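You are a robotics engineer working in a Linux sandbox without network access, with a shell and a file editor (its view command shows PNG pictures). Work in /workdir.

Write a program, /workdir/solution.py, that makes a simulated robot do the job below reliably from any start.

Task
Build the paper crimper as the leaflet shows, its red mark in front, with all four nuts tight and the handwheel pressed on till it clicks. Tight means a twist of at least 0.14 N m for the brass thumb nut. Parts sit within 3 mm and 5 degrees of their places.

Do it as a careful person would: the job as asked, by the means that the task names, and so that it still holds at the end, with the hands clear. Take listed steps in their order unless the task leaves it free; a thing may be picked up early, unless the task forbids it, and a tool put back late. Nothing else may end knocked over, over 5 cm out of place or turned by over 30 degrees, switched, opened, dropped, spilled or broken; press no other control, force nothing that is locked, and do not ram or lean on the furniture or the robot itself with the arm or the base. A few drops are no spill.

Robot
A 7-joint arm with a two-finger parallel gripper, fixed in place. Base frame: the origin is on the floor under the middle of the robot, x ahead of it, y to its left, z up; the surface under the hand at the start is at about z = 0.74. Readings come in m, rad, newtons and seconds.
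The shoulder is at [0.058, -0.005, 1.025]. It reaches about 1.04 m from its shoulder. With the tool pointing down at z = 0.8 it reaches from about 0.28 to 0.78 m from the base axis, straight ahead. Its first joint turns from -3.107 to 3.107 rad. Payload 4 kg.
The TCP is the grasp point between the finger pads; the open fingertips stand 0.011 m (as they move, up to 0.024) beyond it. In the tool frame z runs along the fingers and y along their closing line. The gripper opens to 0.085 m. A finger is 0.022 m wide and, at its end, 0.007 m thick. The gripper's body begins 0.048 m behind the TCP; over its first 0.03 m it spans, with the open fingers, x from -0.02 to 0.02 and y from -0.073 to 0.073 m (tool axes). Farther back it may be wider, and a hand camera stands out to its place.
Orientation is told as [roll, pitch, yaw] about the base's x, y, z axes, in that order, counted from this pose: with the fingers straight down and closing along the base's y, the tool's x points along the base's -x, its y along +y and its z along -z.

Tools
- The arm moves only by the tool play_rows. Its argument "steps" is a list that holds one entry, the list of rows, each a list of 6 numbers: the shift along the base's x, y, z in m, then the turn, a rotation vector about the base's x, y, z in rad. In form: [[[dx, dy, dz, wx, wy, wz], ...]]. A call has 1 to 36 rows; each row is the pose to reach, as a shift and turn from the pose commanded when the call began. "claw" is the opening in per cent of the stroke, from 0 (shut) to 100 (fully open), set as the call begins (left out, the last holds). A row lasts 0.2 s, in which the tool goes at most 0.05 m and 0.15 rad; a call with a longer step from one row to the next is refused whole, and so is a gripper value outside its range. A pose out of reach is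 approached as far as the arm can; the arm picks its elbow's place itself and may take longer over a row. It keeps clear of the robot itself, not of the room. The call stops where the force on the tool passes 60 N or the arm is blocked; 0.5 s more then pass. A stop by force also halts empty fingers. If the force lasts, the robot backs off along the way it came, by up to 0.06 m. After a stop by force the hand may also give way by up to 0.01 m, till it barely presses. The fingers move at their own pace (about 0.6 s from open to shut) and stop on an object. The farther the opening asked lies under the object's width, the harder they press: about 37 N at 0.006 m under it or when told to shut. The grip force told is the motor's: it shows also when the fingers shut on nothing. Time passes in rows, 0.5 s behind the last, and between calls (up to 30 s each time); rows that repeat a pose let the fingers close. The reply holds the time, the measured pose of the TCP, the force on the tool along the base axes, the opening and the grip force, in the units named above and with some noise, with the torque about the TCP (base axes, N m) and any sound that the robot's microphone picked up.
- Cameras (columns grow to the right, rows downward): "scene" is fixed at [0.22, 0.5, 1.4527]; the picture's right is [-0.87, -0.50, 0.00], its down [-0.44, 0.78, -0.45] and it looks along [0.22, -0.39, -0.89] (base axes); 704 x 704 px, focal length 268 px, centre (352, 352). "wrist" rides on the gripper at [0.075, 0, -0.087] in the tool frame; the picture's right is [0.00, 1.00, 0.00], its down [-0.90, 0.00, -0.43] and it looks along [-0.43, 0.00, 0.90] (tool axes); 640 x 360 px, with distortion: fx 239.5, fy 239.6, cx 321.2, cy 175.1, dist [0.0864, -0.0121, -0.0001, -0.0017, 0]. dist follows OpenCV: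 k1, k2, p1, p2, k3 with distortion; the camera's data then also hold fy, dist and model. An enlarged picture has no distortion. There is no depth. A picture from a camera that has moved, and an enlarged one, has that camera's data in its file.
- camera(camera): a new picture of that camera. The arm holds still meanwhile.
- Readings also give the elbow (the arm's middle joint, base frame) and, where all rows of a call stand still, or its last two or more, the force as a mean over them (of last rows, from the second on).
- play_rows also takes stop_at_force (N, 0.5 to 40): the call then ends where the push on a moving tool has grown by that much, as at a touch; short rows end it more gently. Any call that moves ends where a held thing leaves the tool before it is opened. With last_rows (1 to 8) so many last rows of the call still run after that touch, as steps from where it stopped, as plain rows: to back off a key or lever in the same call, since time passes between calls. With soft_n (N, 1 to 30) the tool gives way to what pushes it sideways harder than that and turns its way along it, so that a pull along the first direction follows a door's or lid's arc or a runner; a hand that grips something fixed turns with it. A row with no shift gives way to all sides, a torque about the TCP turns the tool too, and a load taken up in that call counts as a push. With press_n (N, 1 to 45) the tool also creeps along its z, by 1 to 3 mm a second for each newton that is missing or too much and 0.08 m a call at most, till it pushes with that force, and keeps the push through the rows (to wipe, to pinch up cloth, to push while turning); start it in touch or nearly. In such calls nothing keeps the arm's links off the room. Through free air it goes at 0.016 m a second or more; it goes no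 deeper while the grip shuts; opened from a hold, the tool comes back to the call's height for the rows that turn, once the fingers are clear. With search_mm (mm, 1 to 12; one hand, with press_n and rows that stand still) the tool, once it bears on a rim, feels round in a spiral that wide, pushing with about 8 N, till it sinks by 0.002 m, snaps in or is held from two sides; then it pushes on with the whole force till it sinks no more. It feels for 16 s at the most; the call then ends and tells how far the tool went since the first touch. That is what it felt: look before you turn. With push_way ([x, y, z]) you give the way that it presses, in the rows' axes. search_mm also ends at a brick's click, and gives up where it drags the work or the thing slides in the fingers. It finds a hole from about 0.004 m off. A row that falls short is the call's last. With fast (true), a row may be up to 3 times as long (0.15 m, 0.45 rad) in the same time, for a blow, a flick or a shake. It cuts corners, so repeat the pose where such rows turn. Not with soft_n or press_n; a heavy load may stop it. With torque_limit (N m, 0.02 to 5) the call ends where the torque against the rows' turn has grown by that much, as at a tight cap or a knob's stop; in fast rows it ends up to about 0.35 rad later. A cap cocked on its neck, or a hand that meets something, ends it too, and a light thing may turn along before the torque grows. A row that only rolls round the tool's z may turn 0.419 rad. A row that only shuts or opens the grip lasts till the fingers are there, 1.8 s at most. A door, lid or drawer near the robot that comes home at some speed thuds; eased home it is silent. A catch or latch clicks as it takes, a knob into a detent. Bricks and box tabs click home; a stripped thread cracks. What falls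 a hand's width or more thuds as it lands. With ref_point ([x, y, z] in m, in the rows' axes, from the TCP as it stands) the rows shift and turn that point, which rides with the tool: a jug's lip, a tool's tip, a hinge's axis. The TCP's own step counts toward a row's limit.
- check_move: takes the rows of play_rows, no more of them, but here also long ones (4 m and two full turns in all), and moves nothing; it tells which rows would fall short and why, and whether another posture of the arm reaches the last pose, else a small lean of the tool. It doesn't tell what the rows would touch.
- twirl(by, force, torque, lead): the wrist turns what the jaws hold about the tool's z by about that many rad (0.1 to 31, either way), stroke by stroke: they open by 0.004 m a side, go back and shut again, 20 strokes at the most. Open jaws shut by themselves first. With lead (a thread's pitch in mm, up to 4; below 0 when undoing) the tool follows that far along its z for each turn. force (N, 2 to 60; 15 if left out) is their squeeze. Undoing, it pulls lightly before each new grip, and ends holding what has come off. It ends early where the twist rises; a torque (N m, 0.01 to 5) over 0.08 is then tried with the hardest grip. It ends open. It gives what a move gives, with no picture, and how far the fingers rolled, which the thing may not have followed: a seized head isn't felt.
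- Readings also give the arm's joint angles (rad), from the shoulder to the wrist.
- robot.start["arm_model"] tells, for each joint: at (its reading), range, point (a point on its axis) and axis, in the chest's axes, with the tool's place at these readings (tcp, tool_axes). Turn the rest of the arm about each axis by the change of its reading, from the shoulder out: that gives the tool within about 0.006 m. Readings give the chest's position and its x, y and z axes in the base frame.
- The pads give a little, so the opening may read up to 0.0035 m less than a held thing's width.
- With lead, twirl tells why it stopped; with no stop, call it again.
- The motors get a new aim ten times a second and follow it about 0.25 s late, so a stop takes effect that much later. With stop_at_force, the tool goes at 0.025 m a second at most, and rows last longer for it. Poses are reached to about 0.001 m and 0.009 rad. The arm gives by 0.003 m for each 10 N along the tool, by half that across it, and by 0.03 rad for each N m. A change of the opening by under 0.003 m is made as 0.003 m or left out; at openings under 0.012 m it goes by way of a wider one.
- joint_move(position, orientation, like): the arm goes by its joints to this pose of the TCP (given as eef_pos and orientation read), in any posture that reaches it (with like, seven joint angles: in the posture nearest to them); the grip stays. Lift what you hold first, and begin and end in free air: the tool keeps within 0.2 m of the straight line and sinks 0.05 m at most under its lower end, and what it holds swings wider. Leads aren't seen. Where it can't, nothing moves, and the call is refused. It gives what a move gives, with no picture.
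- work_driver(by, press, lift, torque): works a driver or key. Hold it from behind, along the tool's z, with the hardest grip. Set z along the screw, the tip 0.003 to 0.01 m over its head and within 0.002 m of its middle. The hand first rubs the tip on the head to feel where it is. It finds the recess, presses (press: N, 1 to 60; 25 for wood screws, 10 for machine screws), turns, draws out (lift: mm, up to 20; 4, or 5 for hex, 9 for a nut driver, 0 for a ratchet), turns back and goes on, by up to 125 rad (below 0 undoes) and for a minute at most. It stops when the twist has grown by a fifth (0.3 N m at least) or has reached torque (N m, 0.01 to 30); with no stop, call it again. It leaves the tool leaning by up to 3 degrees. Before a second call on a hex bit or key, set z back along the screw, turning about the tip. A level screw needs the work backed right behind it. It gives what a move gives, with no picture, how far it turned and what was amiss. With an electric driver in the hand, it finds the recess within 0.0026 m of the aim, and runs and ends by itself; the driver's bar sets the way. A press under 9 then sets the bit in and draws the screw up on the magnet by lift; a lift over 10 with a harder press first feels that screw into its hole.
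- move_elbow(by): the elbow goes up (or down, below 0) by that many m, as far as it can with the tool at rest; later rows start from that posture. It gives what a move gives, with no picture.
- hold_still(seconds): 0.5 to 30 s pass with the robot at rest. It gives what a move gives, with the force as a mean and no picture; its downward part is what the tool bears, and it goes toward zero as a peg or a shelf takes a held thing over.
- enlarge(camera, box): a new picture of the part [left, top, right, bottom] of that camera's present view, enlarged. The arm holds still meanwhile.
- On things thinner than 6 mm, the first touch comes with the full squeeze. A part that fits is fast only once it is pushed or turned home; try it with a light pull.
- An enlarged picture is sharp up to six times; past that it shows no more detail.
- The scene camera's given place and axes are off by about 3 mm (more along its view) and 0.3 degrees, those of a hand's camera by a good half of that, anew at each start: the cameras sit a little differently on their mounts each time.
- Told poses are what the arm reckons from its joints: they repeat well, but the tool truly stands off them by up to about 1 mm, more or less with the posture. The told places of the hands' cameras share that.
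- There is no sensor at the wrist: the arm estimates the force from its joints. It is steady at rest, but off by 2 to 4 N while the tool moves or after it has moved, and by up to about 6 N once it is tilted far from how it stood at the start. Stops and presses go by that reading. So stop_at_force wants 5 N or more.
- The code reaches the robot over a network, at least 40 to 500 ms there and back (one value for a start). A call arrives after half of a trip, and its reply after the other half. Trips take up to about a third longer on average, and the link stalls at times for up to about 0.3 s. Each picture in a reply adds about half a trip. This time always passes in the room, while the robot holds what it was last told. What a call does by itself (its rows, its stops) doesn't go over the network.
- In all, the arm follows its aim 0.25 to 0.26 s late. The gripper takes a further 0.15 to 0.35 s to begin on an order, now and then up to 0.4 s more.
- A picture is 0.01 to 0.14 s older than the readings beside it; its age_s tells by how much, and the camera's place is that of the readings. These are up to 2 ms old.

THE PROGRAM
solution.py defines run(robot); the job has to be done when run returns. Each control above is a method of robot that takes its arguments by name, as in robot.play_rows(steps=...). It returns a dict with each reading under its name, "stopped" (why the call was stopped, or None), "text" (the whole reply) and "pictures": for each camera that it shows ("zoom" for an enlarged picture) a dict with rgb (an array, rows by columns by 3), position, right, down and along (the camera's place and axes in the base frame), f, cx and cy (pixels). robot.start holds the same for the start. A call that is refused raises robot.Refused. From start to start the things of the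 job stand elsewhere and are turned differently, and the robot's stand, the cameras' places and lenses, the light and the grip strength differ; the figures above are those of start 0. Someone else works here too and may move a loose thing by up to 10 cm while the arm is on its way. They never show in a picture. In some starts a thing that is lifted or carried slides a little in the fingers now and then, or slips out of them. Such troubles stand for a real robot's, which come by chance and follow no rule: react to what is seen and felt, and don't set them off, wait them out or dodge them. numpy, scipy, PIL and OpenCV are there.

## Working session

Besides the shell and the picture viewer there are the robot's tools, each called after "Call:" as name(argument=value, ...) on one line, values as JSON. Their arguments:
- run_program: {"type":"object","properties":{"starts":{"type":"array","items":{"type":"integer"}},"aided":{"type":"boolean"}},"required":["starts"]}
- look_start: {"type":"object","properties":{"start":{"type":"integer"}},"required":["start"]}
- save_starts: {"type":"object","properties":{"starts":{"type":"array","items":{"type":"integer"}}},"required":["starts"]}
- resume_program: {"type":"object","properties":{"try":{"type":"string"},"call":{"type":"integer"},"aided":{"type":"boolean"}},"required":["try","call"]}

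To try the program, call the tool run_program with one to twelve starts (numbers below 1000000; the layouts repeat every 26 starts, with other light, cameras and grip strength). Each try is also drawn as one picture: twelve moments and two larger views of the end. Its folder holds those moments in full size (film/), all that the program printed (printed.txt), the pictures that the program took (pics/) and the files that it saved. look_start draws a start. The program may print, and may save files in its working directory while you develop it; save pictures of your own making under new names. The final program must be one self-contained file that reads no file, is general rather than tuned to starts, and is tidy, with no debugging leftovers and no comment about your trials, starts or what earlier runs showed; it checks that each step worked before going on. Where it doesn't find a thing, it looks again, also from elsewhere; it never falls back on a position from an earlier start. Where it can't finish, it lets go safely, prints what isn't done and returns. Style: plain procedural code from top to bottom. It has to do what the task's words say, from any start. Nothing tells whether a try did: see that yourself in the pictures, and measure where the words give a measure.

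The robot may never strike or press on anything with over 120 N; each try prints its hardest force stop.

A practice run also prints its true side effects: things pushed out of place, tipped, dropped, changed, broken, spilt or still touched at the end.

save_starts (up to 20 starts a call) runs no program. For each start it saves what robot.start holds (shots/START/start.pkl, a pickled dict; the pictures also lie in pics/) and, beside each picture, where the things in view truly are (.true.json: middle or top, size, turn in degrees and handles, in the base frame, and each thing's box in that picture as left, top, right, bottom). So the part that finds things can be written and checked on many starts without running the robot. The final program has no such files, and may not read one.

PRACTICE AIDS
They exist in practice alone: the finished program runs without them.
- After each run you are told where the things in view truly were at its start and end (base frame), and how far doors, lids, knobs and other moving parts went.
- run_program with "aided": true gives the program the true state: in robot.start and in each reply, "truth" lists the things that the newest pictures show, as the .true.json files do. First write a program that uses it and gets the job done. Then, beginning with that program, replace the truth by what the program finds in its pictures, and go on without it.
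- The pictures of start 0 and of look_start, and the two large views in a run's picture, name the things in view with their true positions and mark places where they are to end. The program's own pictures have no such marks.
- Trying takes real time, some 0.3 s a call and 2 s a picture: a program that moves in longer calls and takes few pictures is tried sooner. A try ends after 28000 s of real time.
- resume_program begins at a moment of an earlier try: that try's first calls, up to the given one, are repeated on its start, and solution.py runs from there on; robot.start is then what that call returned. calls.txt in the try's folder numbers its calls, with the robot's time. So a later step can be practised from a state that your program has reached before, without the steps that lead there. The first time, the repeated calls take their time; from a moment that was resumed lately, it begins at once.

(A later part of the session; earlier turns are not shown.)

Call:
run_program(starts=[148,150,143,135,141,146,137,154,147,151,145,149])

```text
start 148: the program ran to its end; ended at 1692 s after 550 calls; force stops 0; side effects: none; picture: runs/025_start148/film.png
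truly, at the start (base frame, m): crimper base middle [0.523, 0.431, 0.798], turned -45.0 degrees; bearing block middle [0.342, 0.446, 0.764], turned 48.0 degrees; bearing block middle [0.245, 0.374, 0.748], turned -122.0 degrees; bearing block middle [0.346, 0.746, 0.763], turned 164.0 degrees; bearing block middle [0.371, 0.655, 0.764], turned -76.0 degrees; silver fluted roller middle [0.434, 0.342, 0.765], turned 45.0 degrees; gold fluted roller middle [0.394, 0.292, 0.765], turned 45.0 degrees; feed table middle [0.364, 0.523, 0.768], turned 130.0 degrees; paper guide peg middle [0.295, 0.407, 0.761], turned -160.0 degrees; bearing cap middle [0.657, 0.353, 0.752], turned -45.0 degrees; feed table middle [0.194, 0.512, 0.768], turned -98.0 degrees; paper guide peg middle [0.528, 0.276, 0.761], turned 62.0 degrees; bearing cap middle [0.583, 0.306, 0.752], turned -55.0 degrees; brass thumb nut middle [0.728, 0.282, 0.753], turned -45.0 degrees; brass thumb nut middle [0.763, 0.247, 0.753], turned -45.0 degrees; brass thumb nut middle [0.685, 0.24, 0.753], turned -45.0 degrees
truly, at the end (base frame, m): crimper base middle [0.523, 0.431, 0.798], turned -45.0 degrees; bearing block middle [0.575, 0.377, 0.81], turned -46.0 degrees; bearing block middle [0.47, 0.484, 0.81], turned 135.0 degrees; bearing block middle [0.47, 0.484, 0.778], turned 135.0 degrees; silver fluted roller middle [0.523, 0.431, 0.788], turned 45.0 degrees; gold fluted roller middle [0.53, 0.423, 0.82], turned 45.0 degrees; feed table middle [0.554, 0.462, 0.782], turned -45.0 degrees; paper guide peg middle [0.462, 0.428, 0.804], turned -148.0 degrees; bearing cap middle [0.469, 0.484, 0.83], turned 135.0 degrees; feed table middle [0.492, 0.399, 0.782], turned 135.0 degrees; paper guide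 peg middle [0.522, 0.369, 0.804], turned 59.0 degrees; bearing cap middle [0.576, 0.378, 0.83], turned -45.0 degrees; brass thumb nut middle [0.593, 0.394, 0.839], turned -50.0 degrees; brass thumb nut middle [0.453, 0.467, 0.839], turned -75.0 degrees; brass thumb nut middle [0.487, 0.501, 0.839], turned -76.0 degrees; brass thumb nut middle [0.559, 0.361, 0.839], turned -60.0 degrees
The paper crimper is built.

start 150: the program ran to its end; ended at 1093 s after 339 calls; force stops 0; side effects: none; picture: runs/025_start150/film.png
truly, at the start (base frame, m): crimper base middle [0.359, 0.459, 0.798], turned -45.0 degrees; bearing block middle [0.173, 0.598, 0.764], turned -124.0 degrees; bearing block middle [0.289, 0.595, 0.764], turned 177.0 degrees; bearing block middle [0.232, 0.69, 0.764], turned -99.0 degrees; bearing block middle [0.173, 0.739, 0.764], turned 127.0 degrees; silver fluted roller middle [0.271, 0.37, 0.765], turned 45.0 degrees; gold fluted roller middle [0.231, 0.32, 0.765], turned 45.0 degrees; feed table middle [0.07, 0.663, 0.768], turned -9.0 degrees; paper guide peg middle [0.315, 0.151, 0.753], turned -135.0 degrees; bearing cap middle [0.649, 0.324, 0.744], turned -135.0 degrees; feed table middle [0.162, 0.49, 0.768], turned -136.0 degrees; paper guide peg middle [0.413, 0.299, 0.761], turned 88.0 degrees; bearing cap middle [0.48, 0.365, 0.752], turned -88.0 degrees; brass thumb nut middle [0.565, 0.312, 0.753], turned -45.0 degrees; brass thumb nut middle [0.601, 0.276, 0.753], turned -45.0 degrees; brass thumb nut middle [0.523, 0.269, 0.753], turned -45.0 degrees
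truly, at the end (base frame, m): crimper base middle [0.359, 0.459, 0.798], turned -45.0 degrees; bearing block middle [0.173, 0.598, 0.764], turned -124.0 degrees; bearing block middle [0.289, 0.595, 0.764], turned 177.0 degrees; bearing block middle [0.306, 0.512, 0.778], turned -45.0 degrees; bearing block middle [0.413, 0.406, 0.778], turned 135.0 degrees; silver fluted roller middle [0.361, 0.458, 0.788], turned 45.0 degrees; gold fluted roller middle [0.231, 0.32, 0.765], turned 45.0 degrees; feed table middle [0.377, 0.433, 0.84], turned -37.0 degrees; paper guide peg middle [0.315, 0.151, 0.753], turned -135.0 degrees; bearing cap middle [0.649, 0.324, 0.744], turned -135.0 degrees; feed table middle [0.328, 0.427, 0.782], turned -45.0 degrees; paper guide peg middle [0.413, 0.299, 0.761], turned 88.0 degrees; bearing cap middle [0.48, 0.365, 0.752], turned -88.0 degrees; brass thumb nut middle [0.565, 0.312, 0.753], turned -45.0 degrees; brass thumb nut middle [0.601, 0.276, 0.753], turned -45.0 degrees; brass thumb nut middle [0.523, 0.269, 0.753], turned -45.0 degrees
TROUBLE 4 the feed table slipped out of the fingers
TROUBLE 4 no feed table was found that the hand can take
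TROUBLE 4 no feed table was found that the hand can take
TROUBLE 4 no feed table was found that the hand can take
TROUBLE 4 no feed table was found that the hand can take
TROUBLE 4 no feed table was found that the hand can take
TROUBLE 4 no feed table was found that the hand can take
Stopped because no feed table was found that the hand can take. Not done: rear feed table, upper left block, upper right block, gold roller, left cap, right cap, front left nut, rear left nut, front right nut, rear right nut, handwheel, left peg, right peg

start 143: the program ran to its end; ended at 1596 s after 497 calls; force stops 0; side effects: none; picture: runs/025_start143/film.png
truly, at the start (base frame, m): crimper base middle [0.487, 0.466, 0.798], turned -45.0 degrees; bearing block middle [0.397, 0.588, 0.764], turned -75.0 degrees; bearing block middle [0.374, 0.636, 0.764], turned -45.0 degrees; bearing block middle [0.249, 0.503, 0.764], turned 23.0 degrees; bearing block middle [0.334, 0.738, 0.764], turned -37.0 degrees; silver fluted roller middle [0.399, 0.377, 0.765], turned 45.0 degrees; gold fluted roller middle [0.358, 0.327, 0.765], turned 45.0 degrees; feed table middle [0.289, 0.579, 0.768], turned -45.0 degrees; paper guide peg middle [0.331, 0.501, 0.761], turned -2.0 degrees; bearing cap middle [0.674, 0.367, 0.752], turned -31.0 degrees; feed table middle [0.202, 0.639, 0.768], turned -148.0 degrees; paper guide peg middle [0.576, 0.148, 0.761], turned -94.0 degrees; bearing cap middle [0.604, 0.414, 0.752], turned -49.0 degrees; brass thumb nut middle [0.692, 0.317, 0.753], turned -45.0 degrees; brass thumb nut middle [0.749, 0.278, 0.753], turned -122.0 degrees; brass thumb nut middle [0.65, 0.275, 0.753], turned -45.0 degrees
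truly, at the end (base frame, m): crimper base middle [0.487, 0.466, 0.798], turned -45.0 degrees; bearing block middle [0.54, 0.414, 0.81], turned -45.0 degrees; bearing block middle [0.434, 0.52, 0.81], turned -45.0 degrees; bearing block middle [0.434, 0.52, 0.778], turned -45.0 degrees; bearing block middle [0.541, 0.414, 0.778], turned -45.0 degrees; silver fluted roller middle [0.487, 0.466, 0.788], turned 45.0 degrees; gold fluted roller middle [0.496, 0.459, 0.82], turned 45.0 degrees; feed table middle [0.456, 0.436, 0.782], turned -45.0 degrees; paper guide peg middle [0.486, 0.407, 0.804], turned -47.0 degrees; bearing cap middle [0.435, 0.52, 0.83], turned 135.0 degrees; feed table middle [0.518, 0.497, 0.782], turned -45.0 degrees; paper guide peg middle [0.427, 0.466, 0.804], turned -55.0 degrees; bearing cap middle [0.541, 0.414, 0.83], turned -45.0 degrees; brass thumb nut middle [0.451, 0.536, 0.839], turned -19.0 degrees; brass thumb nut middle [0.417, 0.502, 0.839], turned -127.0 degrees; brass thumb nut middle [0.523, 0.396, 0.839], turned -47.0 degrees
The paper crimper is built.

start 135: the program ran to its end; ended at 1820 s after 493 calls; force stops 0; side effects: none; picture: runs/025_start135/film.png
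truly, at the start (base frame, m): crimper base middle [0.559, 0.429, 0.798], turned 141.0 degrees; bearing block middle [0.428, 0.669, 0.761], turned -112.0 degrees; bearing block middle [0.25, 0.432, 0.764], turned -128.0 degrees; bearing block middle [0.206, 0.585, 0.764], turned -43.0 degrees; bearing block middle [0.347, 0.622, 0.764], turned 23.0 degrees; silver fluted roller middle [0.434, 0.342, 0.765], turned 45.0 degrees; gold fluted roller middle [0.394, 0.292, 0.765], turned 45.0 degrees; feed table middle [0.278, 0.699, 0.767], turned 78.0 degrees; paper guide peg middle [0.423, 0.506, 0.761], turned -52.0 degrees; bearing cap middle [0.536, 0.257, 0.752], turned -28.0 degrees; feed table middle [0.264, 0.484, 0.768], turned -45.0 degrees; paper guide peg middle [0.542, 0.148, 0.761], turned 163.0 degrees; bearing cap middle [0.792, 0.281, 0.752], turned -141.0 degrees; brass thumb nut middle [0.728, 0.282, 0.753], turned -45.0 degrees; brass thumb nut middle [0.763, 0.247, 0.753], turned -45.0 degrees; brass thumb nut middle [0.685, 0.24, 0.753], turned -45.0 degrees
truly, at the end (base frame, m): crimper base middle [0.559, 0.428, 0.798], turned 141.0 degrees; bearing block middle [0.5, 0.476, 0.81], turned 141.0 degrees; bearing block middle [0.617, 0.381, 0.81], turned 141.0 degrees; bearing block middle [0.617, 0.381, 0.778], turned -39.0 degrees; bearing block middle [0.501, 0.476, 0.778], turned -39.0 degrees; silver fluted roller middle [0.559, 0.429, 0.788], turned -129.0 degrees; gold fluted roller middle [0.551, 0.435, 0.82], turned -129.0 degrees; feed table middle [0.587, 0.462, 0.782], turned -39.0 degrees; paper guide peg middle [0.62, 0.436, 0.804], turned 10.0 degrees; bearing cap middle [0.5, 0.476, 0.83], turned -39.0 degrees; feed table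 middle [0.531, 0.394, 0.782], turned 141.0 degrees; paper guide peg middle [0.554, 0.488, 0.804], turned 72.0 degrees; bearing cap middle [0.617, 0.381, 0.83], turned 141.0 degrees; brass thumb nut middle [0.485, 0.457, 0.839], turned -31.0 degrees; brass thumb nut middle [0.515, 0.494, 0.839], turned -87.0 degrees; brass thumb nut middle [0.602, 0.362, 0.839], turned -157.0 degrees
The paper crimper is built.

start 141: the program ran to its end; ended at 1630 s after 494 calls; force stops 0; side effects: none; picture: runs/025_start141/film.png
truly, at the start (base frame, m): crimper base middle [0.487, 0.466, 0.798], turned -45.0 degrees; bearing block middle [0.303, 0.786, 0.756], turned 73.0 degrees; bearing block middle [0.345, 0.628, 0.764], turned 135.0 degrees; bearing block middle [0.346, 0.525, 0.764], turned 114.0 degrees; bearing block middle [0.295, 0.68, 0.764], turned -180.0 degrees; silver fluted roller middle [0.399, 0.377, 0.765], turned 45.0 degrees; gold fluted roller middle [0.358, 0.327, 0.765], turned 45.0 degrees; feed table middle [0.239, 0.621, 0.768], turned 138.0 degrees; paper guide peg middle [0.692, 0.4, 0.753], turned -17.0 degrees; bearing cap middle [0.78, 0.285, 0.752], turned -43.0 degrees; feed table middle [0.159, 0.538, 0.768], turned 72.0 degrees; paper guide peg middle [0.566, 0.122, 0.761], turned -94.0 degrees; bearing cap middle [0.515, 0.295, 0.752], turned 131.0 degrees; brass thumb nut middle [0.692, 0.343, 0.753], turned -6.0 degrees; brass thumb nut middle [0.728, 0.282, 0.753], turned -45.0 degrees; brass thumb nut middle [0.65, 0.275, 0.753], turned -45.0 degrees
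truly, at the end (base frame, m): crimper base middle [0.487, 0.466, 0.798], turned -45.0 degrees; bearing block middle [0.434, 0.518, 0.778], turned 135.0 degrees; bearing block middle [0.434, 0.519, 0.81], turned 135.0 degrees; bearing block middle [0.541, 0.413, 0.81], turned 135.0 degrees; bearing block middle [0.54, 0.412, 0.778], turned 135.0 degrees; silver fluted roller middle [0.487, 0.465, 0.788], turned -135.0 degrees; gold fluted roller middle [0.495, 0.458, 0.82], turned 45.0 degrees; feed table middle [0.519, 0.496, 0.782], turned 135.0 degrees; paper guide peg middle [0.426, 0.465, 0.804], turned 11.0 degrees; bearing cap middle [0.54, 0.412, 0.83], turned -45.0 degrees; feed table middle [0.456, 0.435, 0.782], turned 134.0 degrees; paper guide peg middle [0.485, 0.405, 0.804], turned -161.0 degrees; bearing cap middle [0.435, 0.519, 0.83], turned 135.0 degrees; brass thumb nut middle [0.557, 0.429, 0.839], turned -24.0 degrees; brass thumb nut middle [0.417, 0.502, 0.839], turned -59.0 degrees; brass thumb nut middle [0.451, 0.536, 0.839], turned -61.0 degrees
The paper crimper is built.

start 146: the program ran to its end; ended at 1629 s after 524 calls; force stops 0; side effects: none; picture: runs/025_start146/film.png
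truly, at the start (base frame, m): crimper base middle [0.467, 0.474, 0.798], turned -43.0 degrees; bearing block middle [0.384, 0.605, 0.764], turned -43.0 degrees; bearing block middle [0.347, 0.638, 0.764], turned -43.0 degrees; bearing block middle [0.294, 0.714, 0.764], turned -64.0 degrees; bearing block middle [0.217, 0.468, 0.764], turned 4.0 degrees; silver fluted roller middle [0.382, 0.382, 0.765], turned 47.0 degrees; gold fluted roller middle [0.344, 0.33, 0.765], turned 47.0 degrees; feed table middle [0.291, 0.587, 0.768], turned 137.0 degrees; paper guide peg middle [0.431, 0.232, 0.761], turned -21.0 degrees; bearing cap middle [0.516, 0.319, 0.752], turned -25.0 degrees; feed table middle [0.141, 0.627, 0.768], turned -105.0 degrees; paper guide peg middle [0.467, 0.189, 0.761], turned 46.0 degrees; bearing cap middle [0.581, 0.344, 0.752], turned -135.0 degrees; brass thumb nut middle [0.678, 0.334, 0.753], turned -43.0 degrees; brass thumb nut middle [0.715, 0.3, 0.753], turned -43.0 degrees; brass thumb nut middle [0.637, 0.29, 0.753], turned -43.0 degrees
truly, at the end (base frame, m): crimper base middle [0.467, 0.474, 0.798], turned -43.0 degrees; bearing block middle [0.522, 0.423, 0.81], turned -43.0 degrees; bearing block middle [0.412, 0.524, 0.81], turned -43.0 degrees; bearing block middle [0.412, 0.525, 0.778], turned -43.0 degrees; bearing block middle [0.523, 0.423, 0.778], turned -43.0 degrees; silver fluted roller middle [0.467, 0.474, 0.788], turned 47.0 degrees; gold fluted roller middle [0.475, 0.466, 0.82], turned 47.0 degrees; feed table middle [0.497, 0.506, 0.782], turned 137.0 degrees; paper guide peg middle [0.467, 0.412, 0.804], turned -65.0 degrees; bearing cap middle [0.411, 0.525, 0.83], turned 137.0 degrees; feed table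 middle [0.437, 0.441, 0.782], turned -43.0 degrees; paper guide peg middle [0.406, 0.469, 0.804], turned 35.0 degrees; bearing cap middle [0.522, 0.423, 0.83], turned -42.0 degrees; brass thumb nut middle [0.506, 0.405, 0.839], turned -58.0 degrees; brass thumb nut middle [0.538, 0.44, 0.839], turned -60.0 degrees; brass thumb nut middle [0.428, 0.542, 0.839], turned -48.0 degrees
TROUBLE 12 the thumb nut is not where it was
The paper crimper is built.

start 137: the program ran to its end; ended at 1609 s after 512 calls; force stops 0; side effects: none; picture: runs/025_start137/film.png
truly, at the start (base frame, m): crimper base middle [0.452, 0.431, 0.798], turned -45.0 degrees; bearing block middle [0.417, 0.602, 0.763], turned 81.0 degrees; bearing block middle [0.331, 0.56, 0.764], turned -101.0 degrees; bearing block middle [0.291, 0.704, 0.764], turned 110.0 degrees; bearing block middle [0.185, 0.622, 0.764], turned -1.0 degrees; silver fluted roller middle [0.363, 0.342, 0.765], turned 45.0 degrees; gold fluted roller middle [0.323, 0.292, 0.765], turned 45.0 degrees; feed table middle [0.254, 0.544, 0.768], turned -45.0 degrees; paper guide peg middle [0.532, 0.299, 0.761], turned -39.0 degrees; bearing cap middle [0.769, 0.241, 0.748], turned -48.0 degrees; feed table middle [0.158, 0.528, 0.768], turned -51.0 degrees; paper guide peg middle [0.627, 0.301, 0.761], turned 127.0 degrees; bearing cap middle [0.477, 0.097, 0.75], turned 81.0 degrees; brass thumb nut middle [0.657, 0.282, 0.753], turned -45.0 degrees; brass thumb nut middle [0.692, 0.247, 0.753], turned -45.0 degrees; brass thumb nut middle [0.626, 0.252, 0.753], turned 42.0 degrees
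truly, at the end (base frame, m): crimper base middle [0.452, 0.431, 0.798], turned -45.0 degrees; bearing block middle [0.505, 0.378, 0.778], turned -45.0 degrees; bearing block middle [0.505, 0.377, 0.81], turned -45.0 degrees; bearing block middle [0.398, 0.484, 0.778], turned 135.0 degrees; bearing block middle [0.398, 0.484, 0.81], turned -45.0 degrees; silver fluted roller middle [0.452, 0.431, 0.788], turned 45.0 degrees; gold fluted roller middle [0.459, 0.423, 0.82], turned 45.0 degrees; feed table middle [0.483, 0.462, 0.782], turned -45.0 degrees; paper guide peg middle [0.449, 0.37, 0.804], turned -114.0 degrees; bearing cap middle [0.398, 0.484, 0.83], turned 135.0 degrees; feed table middle [0.42, 0.399, 0.782], turned -45.0 degrees; paper guide peg middle [0.39, 0.429, 0.804], turned 138.0 degrees; bearing cap middle [0.504, 0.377, 0.83], turned -46.0 degrees; brass thumb nut middle [0.522, 0.395, 0.839], turned -57.0 degrees; brass thumb nut middle [0.416, 0.501, 0.839], turned -47.0 degrees; brass thumb nut middle [0.488, 0.361, 0.839], turned 31.0 degrees
The paper crimper is built.

start 154: the program ran to its end; ended at 1814 s after 600 calls; force stops 0; side effects: none; picture: runs/025_start154/film.png
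truly, at the start (base frame, m): crimper base middle [0.416, 0.466, 0.798], turned -45.0 degrees; bearing block middle [0.214, 0.47, 0.764], turned -9.0 degrees; bearing block middle [0.091, 0.606, 0.764], turned 52.0 degrees; bearing block middle [0.132, 0.725, 0.748], turned 125.0 degrees; bearing block middle [0.209, 0.768, 0.761], turned -24.0 degrees; silver fluted roller middle [0.328, 0.377, 0.765], turned 45.0 degrees; gold fluted roller middle [0.288, 0.327, 0.765], turned 45.0 degrees; feed table middle [0.276, 0.675, 0.768], turned 94.0 degrees; paper guide peg middle [0.474, 0.182, 0.761], turned -75.0 degrees; bearing cap middle [0.493, 0.329, 0.752], turned -68.0 degrees; feed table middle [0.074, 0.518, 0.768], turned -28.0 degrees; paper guide peg middle [0.479, 0.139, 0.761], turned -12.0 degrees; bearing cap middle [0.586, 0.353, 0.752], turned -45.0 degrees; brass thumb nut middle [0.622, 0.317, 0.753], turned -45.0 degrees; brass thumb nut middle [0.657, 0.282, 0.753], turned -45.0 degrees; brass thumb nut middle [0.579, 0.275, 0.753], turned -45.0 degrees
truly, at the end (base frame, m): crimper base middle [0.416, 0.466, 0.798], turned -45.0 degrees; bearing block middle [0.469, 0.414, 0.778], turned -45.0 degrees; bearing block middle [0.364, 0.52, 0.778], turned -45.0 degrees; bearing block middle [0.47, 0.413, 0.81], turned -45.0 degrees; bearing block middle [0.363, 0.52, 0.81], turned -45.0 degrees; silver fluted roller middle [0.417, 0.467, 0.788], turned 45.0 degrees; gold fluted roller middle [0.424, 0.459, 0.82], turned 45.0 degrees; feed table middle [0.385, 0.435, 0.782], turned 135.0 degrees; paper guide peg middle [0.414, 0.406, 0.804], turned -76.0 degrees; bearing cap middle [0.469, 0.413, 0.83], turned 135.0 degrees; feed table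 middle [0.448, 0.497, 0.782], turned -45.0 degrees; paper guide peg middle [0.356, 0.466, 0.804], turned 5.0 degrees; bearing cap middle [0.363, 0.519, 0.83], turned 135.0 degrees; brass thumb nut middle [0.38, 0.536, 0.839], turned -50.0 degrees; brass thumb nut middle [0.346, 0.502, 0.839], turned -63.0 degrees; brass thumb nut middle [0.452, 0.396, 0.839], turned -58.0 degrees
TROUBLE 4 the feed table slipped out of the fingers
TROUBLE 12 the thumb nut slipped out of the fingers
The paper crimper is built.

start 147: the program ran to its end; ended at 1618 s after 498 calls; force stops 0; side effects: none; picture: runs/025_start147/film.png
truly, at the start (base frame, m): crimper base middle [0.553, 0.366, 0.798], turned 128.0 degrees; bearing block middle [0.197, 0.481, 0.764], turned -76.0 degrees; bearing block middle [0.343, 0.472, 0.764], turned -130.0 degrees; bearing block middle [0.374, 0.565, 0.764], turned -45.0 degrees; bearing block middle [0.493, 0.501, 0.764], turned 130.0 degrees; silver fluted roller middle [0.434, 0.271, 0.765], turned 45.0 degrees; gold fluted roller middle [0.394, 0.221, 0.765], turned 45.0 degrees; feed table middle [0.272, 0.611, 0.768], turned 78.0 degrees; paper guide peg middle [0.628, 0.24, 0.761], turned -40.0 degrees; bearing cap middle [0.584, 0.033, 0.752], turned -26.0 degrees; feed table middle [0.292, 0.368, 0.768], turned 137.0 degrees; paper guide peg middle [0.489, 0.094, 0.752], turned 55.0 degrees; bearing cap middle [0.522, 0.055, 0.751], turned 115.0 degrees; brass thumb nut middle [0.71, 0.209, 0.753], turned 164.0 degrees; brass thumb nut middle [0.763, 0.176, 0.753], turned -45.0 degrees; brass thumb nut middle [0.685, 0.169, 0.753], turned -45.0 degrees
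truly, at the end (base frame, m): crimper base middle [0.553, 0.366, 0.798], turned 128.0 degrees; bearing block middle [0.507, 0.426, 0.778], turned -52.0 degrees; bearing block middle [0.507, 0.426, 0.81], turned 128.0 degrees; bearing block middle [0.599, 0.308, 0.81], turned -52.0 degrees; bearing block middle [0.599, 0.307, 0.778], turned 128.0 degrees; silver fluted roller middle [0.553, 0.367, 0.788], turned 38.0 degrees; gold fluted roller middle [0.546, 0.376, 0.82], turned -142.0 degrees; feed table middle [0.587, 0.393, 0.782], turned -52.0 degrees; paper guide peg middle [0.613, 0.361, 0.804], turned -78.0 degrees; bearing cap middle [0.599, 0.307, 0.83], turned -52.0 degrees; feed table middle [0.518, 0.34, 0.782], turned -52.0 degrees; paper guide peg middle [0.562, 0.427, 0.804], turned 14.0 degrees; bearing cap middle [0.507, 0.426, 0.83], turned -52.0 degrees; brass thumb nut middle [0.526, 0.44, 0.839], turned -50.0 degrees; brass thumb nut middle [0.618, 0.322, 0.839], turned -33.0 degrees; brass thumb nut middle [0.488, 0.411, 0.839], turned 106.0 degrees
The paper crimper is built.

start 151: the program ran to its end; ended at 1740 s after 560 calls; force stops 0; side effects: none; picture: runs/025_start151/film.png
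truly, at the start (base frame, m): crimper base middle [0.373, 0.457, 0.798], turned 141.0 degrees; bearing block middle [0.144, 0.459, 0.764], turned -92.0 degrees; bearing block middle [0.164, 0.759, 0.764], turned 121.0 degrees; bearing block middle [0.201, 0.587, 0.764], turned 31.0 degrees; bearing block middle [0.059, 0.486, 0.764], turned -131.0 degrees; silver fluted roller middle [0.257, 0.377, 0.765], turned 45.0 degrees; gold fluted roller middle [0.217, 0.327, 0.765], turned 45.0 degrees; feed table middle [0.085, 0.672, 0.768], turned -5.0 degrees; paper guide peg middle [0.472, 0.264, 0.761], turned 56.0 degrees; bearing cap middle [0.62, 0.342, 0.748], turned -138.0 degrees; feed table middle [0.11, 0.553, 0.768], turned -132.0 degrees; paper guide peg middle [0.364, 0.265, 0.761], turned -64.0 degrees; bearing cap middle [0.515, 0.353, 0.752], turned -45.0 degrees; brass thumb nut middle [0.551, 0.317, 0.753], turned -45.0 degrees; brass thumb nut middle [0.586, 0.282, 0.753], turned -45.0 degrees; brass thumb nut middle [0.508, 0.275, 0.753], turned -45.0 degrees
truly, at the end (base frame, m): crimper base middle [0.373, 0.457, 0.798], turned 141.0 degrees; bearing block middle [0.314, 0.505, 0.81], turned -39.0 degrees; bearing block middle [0.431, 0.41, 0.778], turned 141.0 degrees; bearing block middle [0.315, 0.505, 0.778], turned -39.0 degrees; bearing block middle [0.431, 0.41, 0.81], turned 141.0 degrees; silver fluted roller middle [0.373, 0.458, 0.788], turned -129.0 degrees; gold fluted roller middle [0.364, 0.464, 0.82], turned -129.0 degrees; feed table middle [0.4, 0.491, 0.782], turned 141.0 degrees; paper guide peg middle [0.368, 0.518, 0.804], turned 64.0 degrees; bearing cap middle [0.431, 0.409, 0.83], turned 141.0 degrees; feed table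 middle [0.345, 0.423, 0.782], turned -40.0 degrees; paper guide peg middle [0.433, 0.465, 0.804], turned -20.0 degrees; bearing cap middle [0.314, 0.505, 0.83], turned 141.0 degrees; brass thumb nut middle [0.299, 0.486, 0.839], turned -173.0 degrees; brass thumb nut middle [0.446, 0.428, 0.839], turned -69.0 degrees; brass thumb nut middle [0.33, 0.523, 0.839], turned -101.0 degrees
TROUBLE 8 the hand did not get there (stopped in row 3: the arm was blocked (arm near the robot's body); the commanded pose is now the measured one)
The paper crimper is built.

start 145: the program ran to its end; ended at 1618 s after 494 calls; force stops 0; side effects: none; picture: runs/025_start145/film.png
truly, at the start (base frame, m): crimper base middle [0.558, 0.466, 0.798], turned -45.0 degrees; bearing block middle [0.302, 0.685, 0.764], turned 70.0 degrees; bearing block middle [0.463, 0.606, 0.764], turned -148.0 degrees; bearing block middle [0.428, 0.708, 0.764], turned -30.0 degrees; bearing block middle [0.24, 0.595, 0.764], turned 123.0 degrees; silver fluted roller middle [0.469, 0.377, 0.765], turned 45.0 degrees; gold fluted roller middle [0.429, 0.327, 0.765], turned 45.0 degrees; feed table middle [0.36, 0.579, 0.768], turned -45.0 degrees; paper guide peg middle [0.598, 0.14, 0.761], turned 101.0 degrees; bearing cap middle [0.681, 0.322, 0.752], turned -154.0 degrees; feed table middle [0.338, 0.478, 0.768], turned 97.0 degrees; paper guide peg middle [0.579, 0.264, 0.761], turned -72.0 degrees; bearing cap middle [0.593, 0.321, 0.752], turned -43.0 degrees; brass thumb nut middle [0.763, 0.317, 0.753], turned -45.0 degrees; brass thumb nut middle [0.798, 0.282, 0.753], turned -45.0 degrees; brass thumb nut middle [0.721, 0.275, 0.753], turned -45.0 degrees
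truly, at the end (base frame, m): crimper base middle [0.558, 0.466, 0.798], turned -45.0 degrees; bearing block middle [0.611, 0.413, 0.81], turned -45.0 degrees; bearing block middle [0.505, 0.519, 0.81], turned 135.0 degrees; bearing block middle [0.505, 0.52, 0.778], turned 135.0 degrees; silver fluted roller middle [0.558, 0.467, 0.788], turned 45.0 degrees; gold fluted roller middle [0.566, 0.458, 0.82], turned 45.0 degrees; feed table middle [0.589, 0.497, 0.782], turned 135.0 degrees; paper guide peg middle [0.497, 0.465, 0.804], turned 175.0 degrees; bearing cap middle [0.611, 0.414, 0.83], turned -45.0 degrees; feed table middle [0.526, 0.435, 0.782], turned -45.0 degrees; paper guide peg middle [0.556, 0.405, 0.804], turned -67.0 degrees; bearing cap middle [0.505, 0.519, 0.83], turned -45.0 degrees; brass thumb nut middle [0.488, 0.502, 0.839], turned -57.0 degrees; brass thumb nut middle [0.522, 0.536, 0.839], turned -69.0 degrees; brass thumb nut middle [0.628, 0.43, 0.839], turned -29.0 degrees; brass thumb nut middle [0.594, 0.396, 0.839], turned 144.0 degrees
The paper crimper is built.

start 149: the program ran to its end; ended at 1943 s after 567 calls; force stops 0; side effects: none; picture: runs/025_start149/film.png
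truly, at the start (base frame, m): crimper base middle [0.487, 0.466, 0.798], turned -45.0 degrees; bearing block middle [0.409, 0.6, 0.764], turned -45.0 degrees; bearing block middle [0.206, 0.694, 0.762], turned 19.0 degrees; bearing block middle [0.178, 0.617, 0.764], turned 148.0 degrees; bearing block middle [0.313, 0.677, 0.764], turned -36.0 degrees; silver fluted roller middle [0.399, 0.377, 0.765], turned 45.0 degrees; gold fluted roller middle [0.358, 0.327, 0.765], turned 45.0 degrees; feed table middle [0.289, 0.579, 0.768], turned -45.0 degrees; paper guide peg middle [0.553, 0.199, 0.761], turned -82.0 degrees; bearing cap middle [0.542, 0.329, 0.752], turned -36.0 degrees; feed table middle [0.217, 0.506, 0.768], turned -168.0 degrees; paper guide peg middle [0.605, 0.248, 0.761], turned -156.0 degrees; bearing cap middle [0.718, 0.361, 0.752], turned 15.0 degrees; brass thumb nut middle [0.692, 0.317, 0.753], turned -45.0 degrees; brass thumb nut middle [0.728, 0.282, 0.753], turned -45.0 degrees; brass thumb nut middle [0.663, 0.285, 0.753], turned 35.0 degrees
truly, at the end (base frame, m): crimper base middle [0.487, 0.466, 0.798], turned -45.0 degrees; bearing block middle [0.434, 0.519, 0.778], turned -45.0 degrees; bearing block middle [0.434, 0.519, 0.81], turned -45.0 degrees; bearing block middle [0.54, 0.413, 0.81], turned 135.0 degrees; bearing block middle [0.54, 0.413, 0.778], turned -45.0 degrees; silver fluted roller middle [0.487, 0.465, 0.788], turned 45.0 degrees; gold fluted roller middle [0.495, 0.458, 0.82], turned 45.0 degrees; feed table middle [0.456, 0.434, 0.782], turned -45.0 degrees; paper guide peg middle [0.486, 0.404, 0.804], turned -76.0 degrees; bearing cap middle [0.434, 0.518, 0.83], turned -45.0 degrees; feed table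 middle [0.519, 0.497, 0.782], turned -45.0 degrees; paper guide peg middle [0.426, 0.464, 0.804], turned -94.0 degrees; bearing cap middle [0.541, 0.413, 0.83], turned -45.0 degrees; brass thumb nut middle [0.523, 0.396, 0.839], turned -65.0 degrees; brass thumb nut middle [0.451, 0.536, 0.839], turned -57.0 degrees; brass thumb nut middle [0.557, 0.43, 0.839], turned 9.0 degrees
TROUBLE 3 the feed table is not where it was
TROUBLE 8 the bearing cap slipped out of the fingers
The paper crimper is built.
```

```bash
cd /workdir; ls; wc -l src/*.py; ls runs/025_start150; tail -60 runs/025_start150/log.txt
```

```text
dev
pics
runs
shots
solution.py
src
start0
  202 src/a_geo.py
  121 src/b_kit.py
  255 src/c_vision.py
  214 src/d_arm.py
  361 src/e_look.py
  195 src/f_plan.py
  125 src/g_pick.py
  190 src/h_put.py
   81 src/i_run.py
 1744 total
calls.txt
cp_0.pkl
cp_1.pkl
cp_2.pkl
cp_3.pkl
cp_4.pkl
cp_4t139.pkl
cp_4t173.pkl
cp_4t206.pkl
cp_4t239.pkl
cp_4t272.pkl
cp_4t305.pkl
cp_4t338.pkl
film
film.png
log.txt
pics
printed.txt
solution.py
v001_look.jpg
v001_look.pkl
v002_look.jpg
v002_look.pkl
v003_base.jpg
v003_base.pkl
v004_grip.jpg
v004_grip.pkl
v005_check.jpg
v005_check.pkl
v006_look.jpg
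v006_look.pkl
v007_look.jpg
v007_look.pkl
v008_base.jpg
v008_base.pkl
v009_grip.jpg
v009_grip.pkl
v010_check.jpg
v010_check.pkl
v011_look.jpg
v011_look.pkl
v012_look.jpg
v012_look.pkl
v013_base.jpg
v013_base.pkl
v014_grip.jpg
v014_grip.pkl
v015_grip.jpg
v015_grip.pkl
v016_check.jpg
v016_check.pkl
v017_check.jpg
v017_check.pkl
v018_check.jpg
v018_check.pkl
v019_look.jpg
v019_look.pkl
v020_look.jpg
v020_look.pkl
v021_base.jpg
v021_base.pkl
v022_grip.jpg
v022_grip.pkl
v023_grip.jpg
v023_grip.pkl
v024_check.jpg
v024_check.pkl
v025_look.jpg
v025_look.pkl
v026_look.jpg
v026_look.pkl
v027_refind.jpg
v027_refind.pkl
v028_refind.jpg
v028_refind.pkl
v029_check.jpg
v029_check.pkl
v030_check.jpg
v030_check.pkl
v031_check.jpg
v031_check.pkl
v032_refind.jpg
v032_refind.pkl
v033_refind.jpg
v033_refind.pkl
v034_check.jpg
v034_check.pkl
v035_check.jpg
v035_check.pkl
v036_check.jpg
v036_check.pkl
v037_refind.jpg
v037_refind.pkl
v038_refind.jpg
v038_refind.pkl
v039_check.jpg
v039_check.pkl
v040_check.jpg
v040_check.pkl
v041_check.jpg
v041_check.pkl
v042_refind.jpg
v042_refind.pkl
v043_refind.jpg
v043_refind.pkl
v044_check.jpg
v044_check.pkl
v045_check.jpg
v045_check.pkl
v046_check.jpg
v046_check.pkl
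v047_refind.jpg
v047_refind.pkl
v048_refind.jpg
v048_refind.pkl
v049_check.jpg
v049_check.pkl
v050_check.jpg
v050_check.pkl
v051_check.jpg
v051_check.pkl
v052_refind.jpg
v052_refind.pkl
v053_refind.jpg
v053_refind.pkl
v054_check.jpg
v054_check.pkl
v055_check.jpg
v055_check.pkl
v056_check.jpg
v056_check.pkl
[  1443]     peg stand [377.64 201.17 757.3 ] rpy [ -5.5  11.2 -38.3] 0.54
[  1443]     peg stand [343.32 235.91 754.6 ] rpy [ -0.   0. -38.] 0.45
[  1443] PRINT TROUBLE 4 no feed table was found that the hand can take
[  1443] CHECKPOINT 4t305 call 305
[  1463] #306 play_rows {'steps': '14 rows to [-365.8  161.9   23.8    0.1   -0.   -43.3]'} -> t=976.6 p=[ 296.2  456.8 1021.6] o=[  -0.2   10.4 -178.1] F=[-1.1, 0.1, -1.4] M=[-0.17, -0.18, 0.09] w=85.1 g=0.0 q=[0.707, 0.588, -0.852, 1.347, 0.621, 1.386, -1.546]  
[  1465] #307 enlarge {'camera': 'wrist', 'box': [138, 0, 502, 205]} [('zoom', (358, 640, 3), 433.2)]
[  1469] #308 play_rows {'steps': '16 rows to [ 75.8 -59.7  -0.4  -0.4   0.  100. ]'} -> t=981.5 p=[ 372.7  396.9 1020.8] o=[  0.   10.1 -78.2] F=[-0.6, 1.4, -1.8] M=[-0.37, -0.22, 0.0] w=85.1 g=0.0 q=[0.134, 0.829, -1.445, 1.401, 0.771, 1.424, 0.283]  
[  1470] #309 enlarge {'camera': 'wrist', 'box': [138, 0, 502, 205]} [('zoom', (358, 640, 3), 433.2)]
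[  1470] v052 refind [('base', '[359.88 458.8  760.35] rpy [  0.   -0.  -44.6]')] 0.37 change [ 0.12  0.   -0.04  0.   -0.    0.  ]
[  1470] v053 refind [('base', '[359.88 458.8  760.35] rpy [  0.   -0.  -44.6]')] 0.37 change [ 0.12  0.   -0.04  0.   -0.    0.  ]
[  1472] #310 enlarge {'camera': 'wrist', 'box': [245, 24, 452, 140]} [('zoom', (358, 640, 3), 754.5)]
[  1472] v054 check [('feed table', '[391.01 489.99 780.84] rpy [  0.    0.2 -44.6]')] 0.01 left -0.0 off [ 0.24 -0.14 -0.02  0.16  0.11  0.01] [ 0.01 -0.1  -0.09 -0.09]
[  1476] #311 play_rows {'steps': '16 rows to [ -43.5   91.5 -119.7    0.     0.1 -100.2]', 'claw': 100.0} -> t=987.5 p=[329.2 488.4 900.8] o=[  -0.1    9.8 -178.2] F=[-0.4, 0.3, -0.6] M=[0.02, -0.03, 0.23] w=85.1 g=0.1 q=[0.745, 0.789, -0.759, 1.398, 0.744, 1.173, -1.611]  
[  1477] #312 enlarge {'camera': 'wrist', 'box': [168, 10, 481, 186]} [('zoom', (358, 640, 3), 504.5)]
[  1477] v055 check [('feed table', '[390.43 490.12 780.51] rpy [  0.2  -0.1 -44.5]')] 0.00 left -0.3 off [-0.33 -0.01 -0.34  0.08 -0.25  0.12] [ 0.  -0.1 -0.1 -0.1]
[  1481] #313 play_rows {'steps': '16 rows to [ 73.5 -58.7   0.2   0.1  -0.2  99.6]', 'claw': 100.0} -> t=992.5 p=[402.4 429.8 900.9] o=[  0.1  10.3 -78.7] F=[-1.8, -0.8, -1.5] M=[0.24, -0.18, -0.05] w=85.1 g=0.1 q=[0.218, 0.995, -1.269, 1.459, 0.909, 1.208, 0.253]  
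[  1482] #314 enlarge {'camera': 'wrist', 'box': [150, 4, 485, 192]} [('zoom', (358, 640, 3), 472.7)]
[  1482] v056 check [('feed table', '[391.04 490.02 780.81] rpy [ -0.1   0.  -44.2]')] 0.00 left -0.0 off [ 0.27 -0.11 -0.05 -0.03  0.06  0.36] [ 0.  -0.1 -0.1 -0.1]
[  1485] #315 play_rows {'steps': '11 rows to [-34.   37.1  96.3  -0.2   0.2 -55.9]', 'claw': 100.0} -> t=996.5 p=[368.7 467.  997.7] o=[  -0.1   10.1 -134.6] F=[-1.1, -0.2, -1.0] M=[0.07, -0.07, -0.01] w=85.1 g=0.0 q=[0.464, 0.735, -1.066, 1.326, 0.749, 1.302, -0.723]  
[  1486] #316 enlarge {'camera': 'wrist', 'box': [138, 0, 502, 205]} [('zoom', (358, 640, 3), 433.2)]
[  1488] #317 play_rows {'steps': '10 rows to [ 184.1 -182.7   -0.4   -0.1   -0.    -0.2]', 'claw': 100.0} -> t=1000.3 p=[553.1 284.1 997.1] o=[   0.     9.7 -134.9] F=[-0.6, 0.7, -1.3] M=[-0.06, -0.06, -0.01] w=85.1 g=0.1 q=[-0.044, 0.792, -1.136, 1.278, 0.744, 1.321, -0.232]  
[  1490] #318 enlarge {'camera': 'wrist', 'box': [138, 0, 502, 205]} [('zoom', (358, 640, 3), 433.2)]
[  1492] #319 play_rows {'steps': '8 rows to [-136.7 -138.6   -0.     0.3   -0.2    0.2]', 'claw': 100.0} -> t=1003.6 p=[415.5 145.3 996.9] o=[  -0.2   10.  -134.5] F=[-0.5, 1.0, -0.4] M=[-0.2, 0.01, -0.09] w=85.1 g=0.2 q=[-0.707, 0.511, -1.477, 1.876, 0.562, 1.086, -0.152]  
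[  1493] #320 enlarge {'camera': 'wrist', 'box': [138, 0, 502, 205]} [('zoom', (358, 640, 3), 433.2)]
[  1495] #321 play_rows {'steps': '10 rows to [-184.8  182.9   -0.4   -0.    -0.    -0.2]', 'claw': 100.0} -> t=1007.3 p=[231. 328. 997.] o=[   0.    10.  -134.5] F=[-0.1, 1.0, -1.6] M=[-0.04, 0.0, -0.06] w=85.1 g=0.0 q=[0.094, 0.309, -1.295, 1.922, 0.461, 1.025, -0.78]  
[  1497] #322 enlarge {'camera': 'wrist', 'box': [138, 0, 502, 205]} [('zoom', (358, 640, 3), 433.2)]
[  1499] #323 play_rows {'steps': '10 rows to [-184.3  183.4    0.    -0.     0.    -0.2]', 'claw': 100.0} -> t=1011.0 p=[ 46.9 512.  996.7] o=[   0.     9.9 -135.1] F=[-1.9, 1.4, 0.3] M=[-0.12, -0.34, -0.11] w=85.1 g=0.1 q=[1.126, 0.621, -0.956, 1.44, 0.684, 1.304, -1.367]  
[  1500] #324 enlarge {'camera': 'wrist', 'box': [138, 0, 502, 205]} [('zoom', (358, 640, 3), 433.2)]
[  1502] #325 play_rows {'steps': '8 rows to [136.7 138.    0.7   0.1  -0.1   0.4]', 'claw': 100.0} -> t=1014.3 p=[183.5 649.8 996.7] o=[  -0.2   10.1 -134.5] F=[-1.4, 1.6, -2.1] M=[-0.2, -0.19, -0.16] w=85.1 g=0.2 q=[1.157, 0.923, -0.855, 0.798, 0.785, 1.511, -0.934]  
[  1504] #326 enlarge {'camera': 'wrist', 'box': [138, 0, 502, 205]} [('zoom', (358, 640, 3), 433.2)]
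[  1543] #327 play_rows {'steps': '7 rows to [-55.1 114.4 -14.7   8.6  -7.   -0.3]', 'claw': 100.0} -> t=1042.5 p=[128.2 764.3 982.5] o=[  -1.1   21.4 -135.1] F=[-1.7, 1.0, -0.4] M=[-0.19, -0.19, -0.28] w=85.1 g=0.0 q=[1.482, 1.127, -0.74, 0.337, 0.951, 1.513, -0.906]  
[  1545] #328 enlarge {'camera': 'wrist', 'box': [138, 0, 502, 205]} [('zoom', (358, 640, 3), 433.2)]
[  1547] #329 play_rows {'steps': '7 rows to [-103.5 -104.5   14.2   -8.8    7.2    0.2]', 'claw': 100.0} -> t=1045.6 p=[ 25.3 659.9 997.1] o=[  -0.1   10.3 -134.9] F=[0.7, 0.8, -0.1] M=[-0.11, 0.18, -0.04] w=85.1 g=0.0 q=[1.435, 0.942, -0.848, 0.745, 0.82, 1.569, -1.176]  
[  1548] #330 enlarge {'camera': 'wrist', 'box': [138, 0, 502, 205]} [('zoom', (358, 640, 3), 433.2)]
[  1550] #331 play_rows {'steps': '10 rows to [ 184.2 -168.8    0.3   -0.2    0.1    0.2]', 'claw': 100.0} -> t=1049.3 p=[208.8 490.8 997.2] o=[  -0.3    9.8 -134.7] F=[-2.1, 0.5, -0.4] M=[-0.11, -0.32, -0.06] w=85.1 g=0.1 q=[0.726, 0.625, -1.031, 1.477, 0.689, 1.253, -1.042]  
[  1552] #332 enlarge {'camera': 'wrist', 'box': [138, 0, 502, 205]} [('zoom', (358, 640, 3), 433.2)]
[  1554] #333 play_rows {'steps': '10 rows to [ 185.1 -182.9   -0.3    0.1   -0.3    0. ]', 'claw': 100.0} -> t=1053.0 p=[394.6 307.5 996.9] o=[   0.1   10.  -134.6] F=[-0.4, 0.2, -0.7] M=[0.08, 0.06, -0.19] w=85.1 g=0.0 q=[-0.054, 0.543, -1.21, 1.691, 0.618, 1.129, -0.506]  
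[  1555] #334 enlarge {'camera': 'wrist', 'box': [138, 0, 502, 205]} [('zoom', (358, 640, 3), 433.2)]
[  1557] #335 play_rows {'steps': '10 rows to [ 170.3 -182.6   -0.     0.2    0.2   -0.1]', 'claw': 100.0} -> t=1056.8 p=[564.8 125.  997. ] o=[  -0.2   10.  -134.7] F=[-1.6, 1.0, -0.8] M=[-0.12, -0.25, -0.01] w=85.1 g=0.0 q=[-0.463, 0.74, -1.222, 1.442, 0.684, 1.264, 0.03]  
[  1558] #336 enlarge {'camera': 'wrist', 'box': [138, 0, 502, 205]} [('zoom', (358, 640, 3), 433.2)]
[  1560] #337 play_rows {'steps': '8 rows to [ 98.2 170.    0.   -0.   -0.1   0. ]', 'claw': 100.0} -> t=1060.2 p=[662.3 295.7 996.7] o=[  -0.2    9.9 -134.7] F=[-2.2, -0.2, -0.3] M=[0.06, -0.45, -0.16] w=85.1 g=0.0 q=[0.133, 0.977, -1.021, 0.764, 0.784, 1.501, 0.023]  
[  1561] #338 enlarge {'camera': 'wrist', 'box': [138, 0, 502, 205]} [('zoom', (358, 640, 3), 433.2)]
[  1603]     gold roller [222.88 327.19 763.29] rpy [ -0.   90.  -44.7] 0.73
[  1603]     handwheel [434.68 255.69 771.57] rpy [180.   90.  135.1] 0.55
[  1603]     bearing block [173.68 597.44 762.6 ] rpy [ -0.   -0.  -33.6] 0.72
[  1603]     bearing block [289.93 593.75 762.6 ] rpy [-0.  0. 87.] 0.66
[  1603]     bearing cap [480.   364.49 750.6 ] rpy [ 0.  -0.   1.9] 0.78
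[  1603]     bearing cap [649.11 323.63 742.6 ] rpy [ -0.   -0.  -44.6] 0.64
[  1603]     thumb nut [524.35 267.49 751.9 ] rpy [  0.    0.  -56.5] 0.51
[  1603]     thumb nut [565.15 311.71 751.9 ] rpy [ -0.    0.  -43.8] 0.47
[  1603]     thumb nut [600.62 276.24 751.9 ] rpy [  0.   0. -45.] 0.47
[  1603]     thumb nut [558.63 233.72 751.9 ] rpy [ -0.   -0.  -49.4] 0.46
[  1603]     guide peg [413.01 298.27 765.81] rpy [ -5.5  -3.4 -55.6] 0.68
[  1603]     guide peg [315.73 149.51 745.4 ] rpy [-180.    -0.   -34.8] 0.52
[  1603]     peg stand [377.72 201.13 757.34] rpy [ -5.6  11.5 -38.5] 0.55
[  1603]     peg stand [342.23 236.5  757.98] rpy [ -5.1  16.9 -43. ] 0.52
[  1603] PRINT TROUBLE 4 no feed table was found that the hand can take
[  1603] CHECKPOINT 4t338 call 338
[  1603] PRINT Stopped because no feed table was found that the hand can take. Not done: rear feed table, upper left block, upper right block, gold roller, left cap, right cap, front left nut, rear left nut, front right nut, rear right nut, handwheel, left peg, right peg
[  1621] #339 play_rows {'steps': '2 rows to [ 0.  0. 80. -0.  0. -0.]'} -> t=1092.3 p=[ 662.4  295.6 1076.7] o=[  -0.2   10.  -134.8] F=[-1.0, 0.0, -1.7] M=[0.01, -0.07, 0.03] w=85.1 g=0.0 q=[0.253, 0.953, -0.981, 0.438, 0.771, 1.737, 0.145]  
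```

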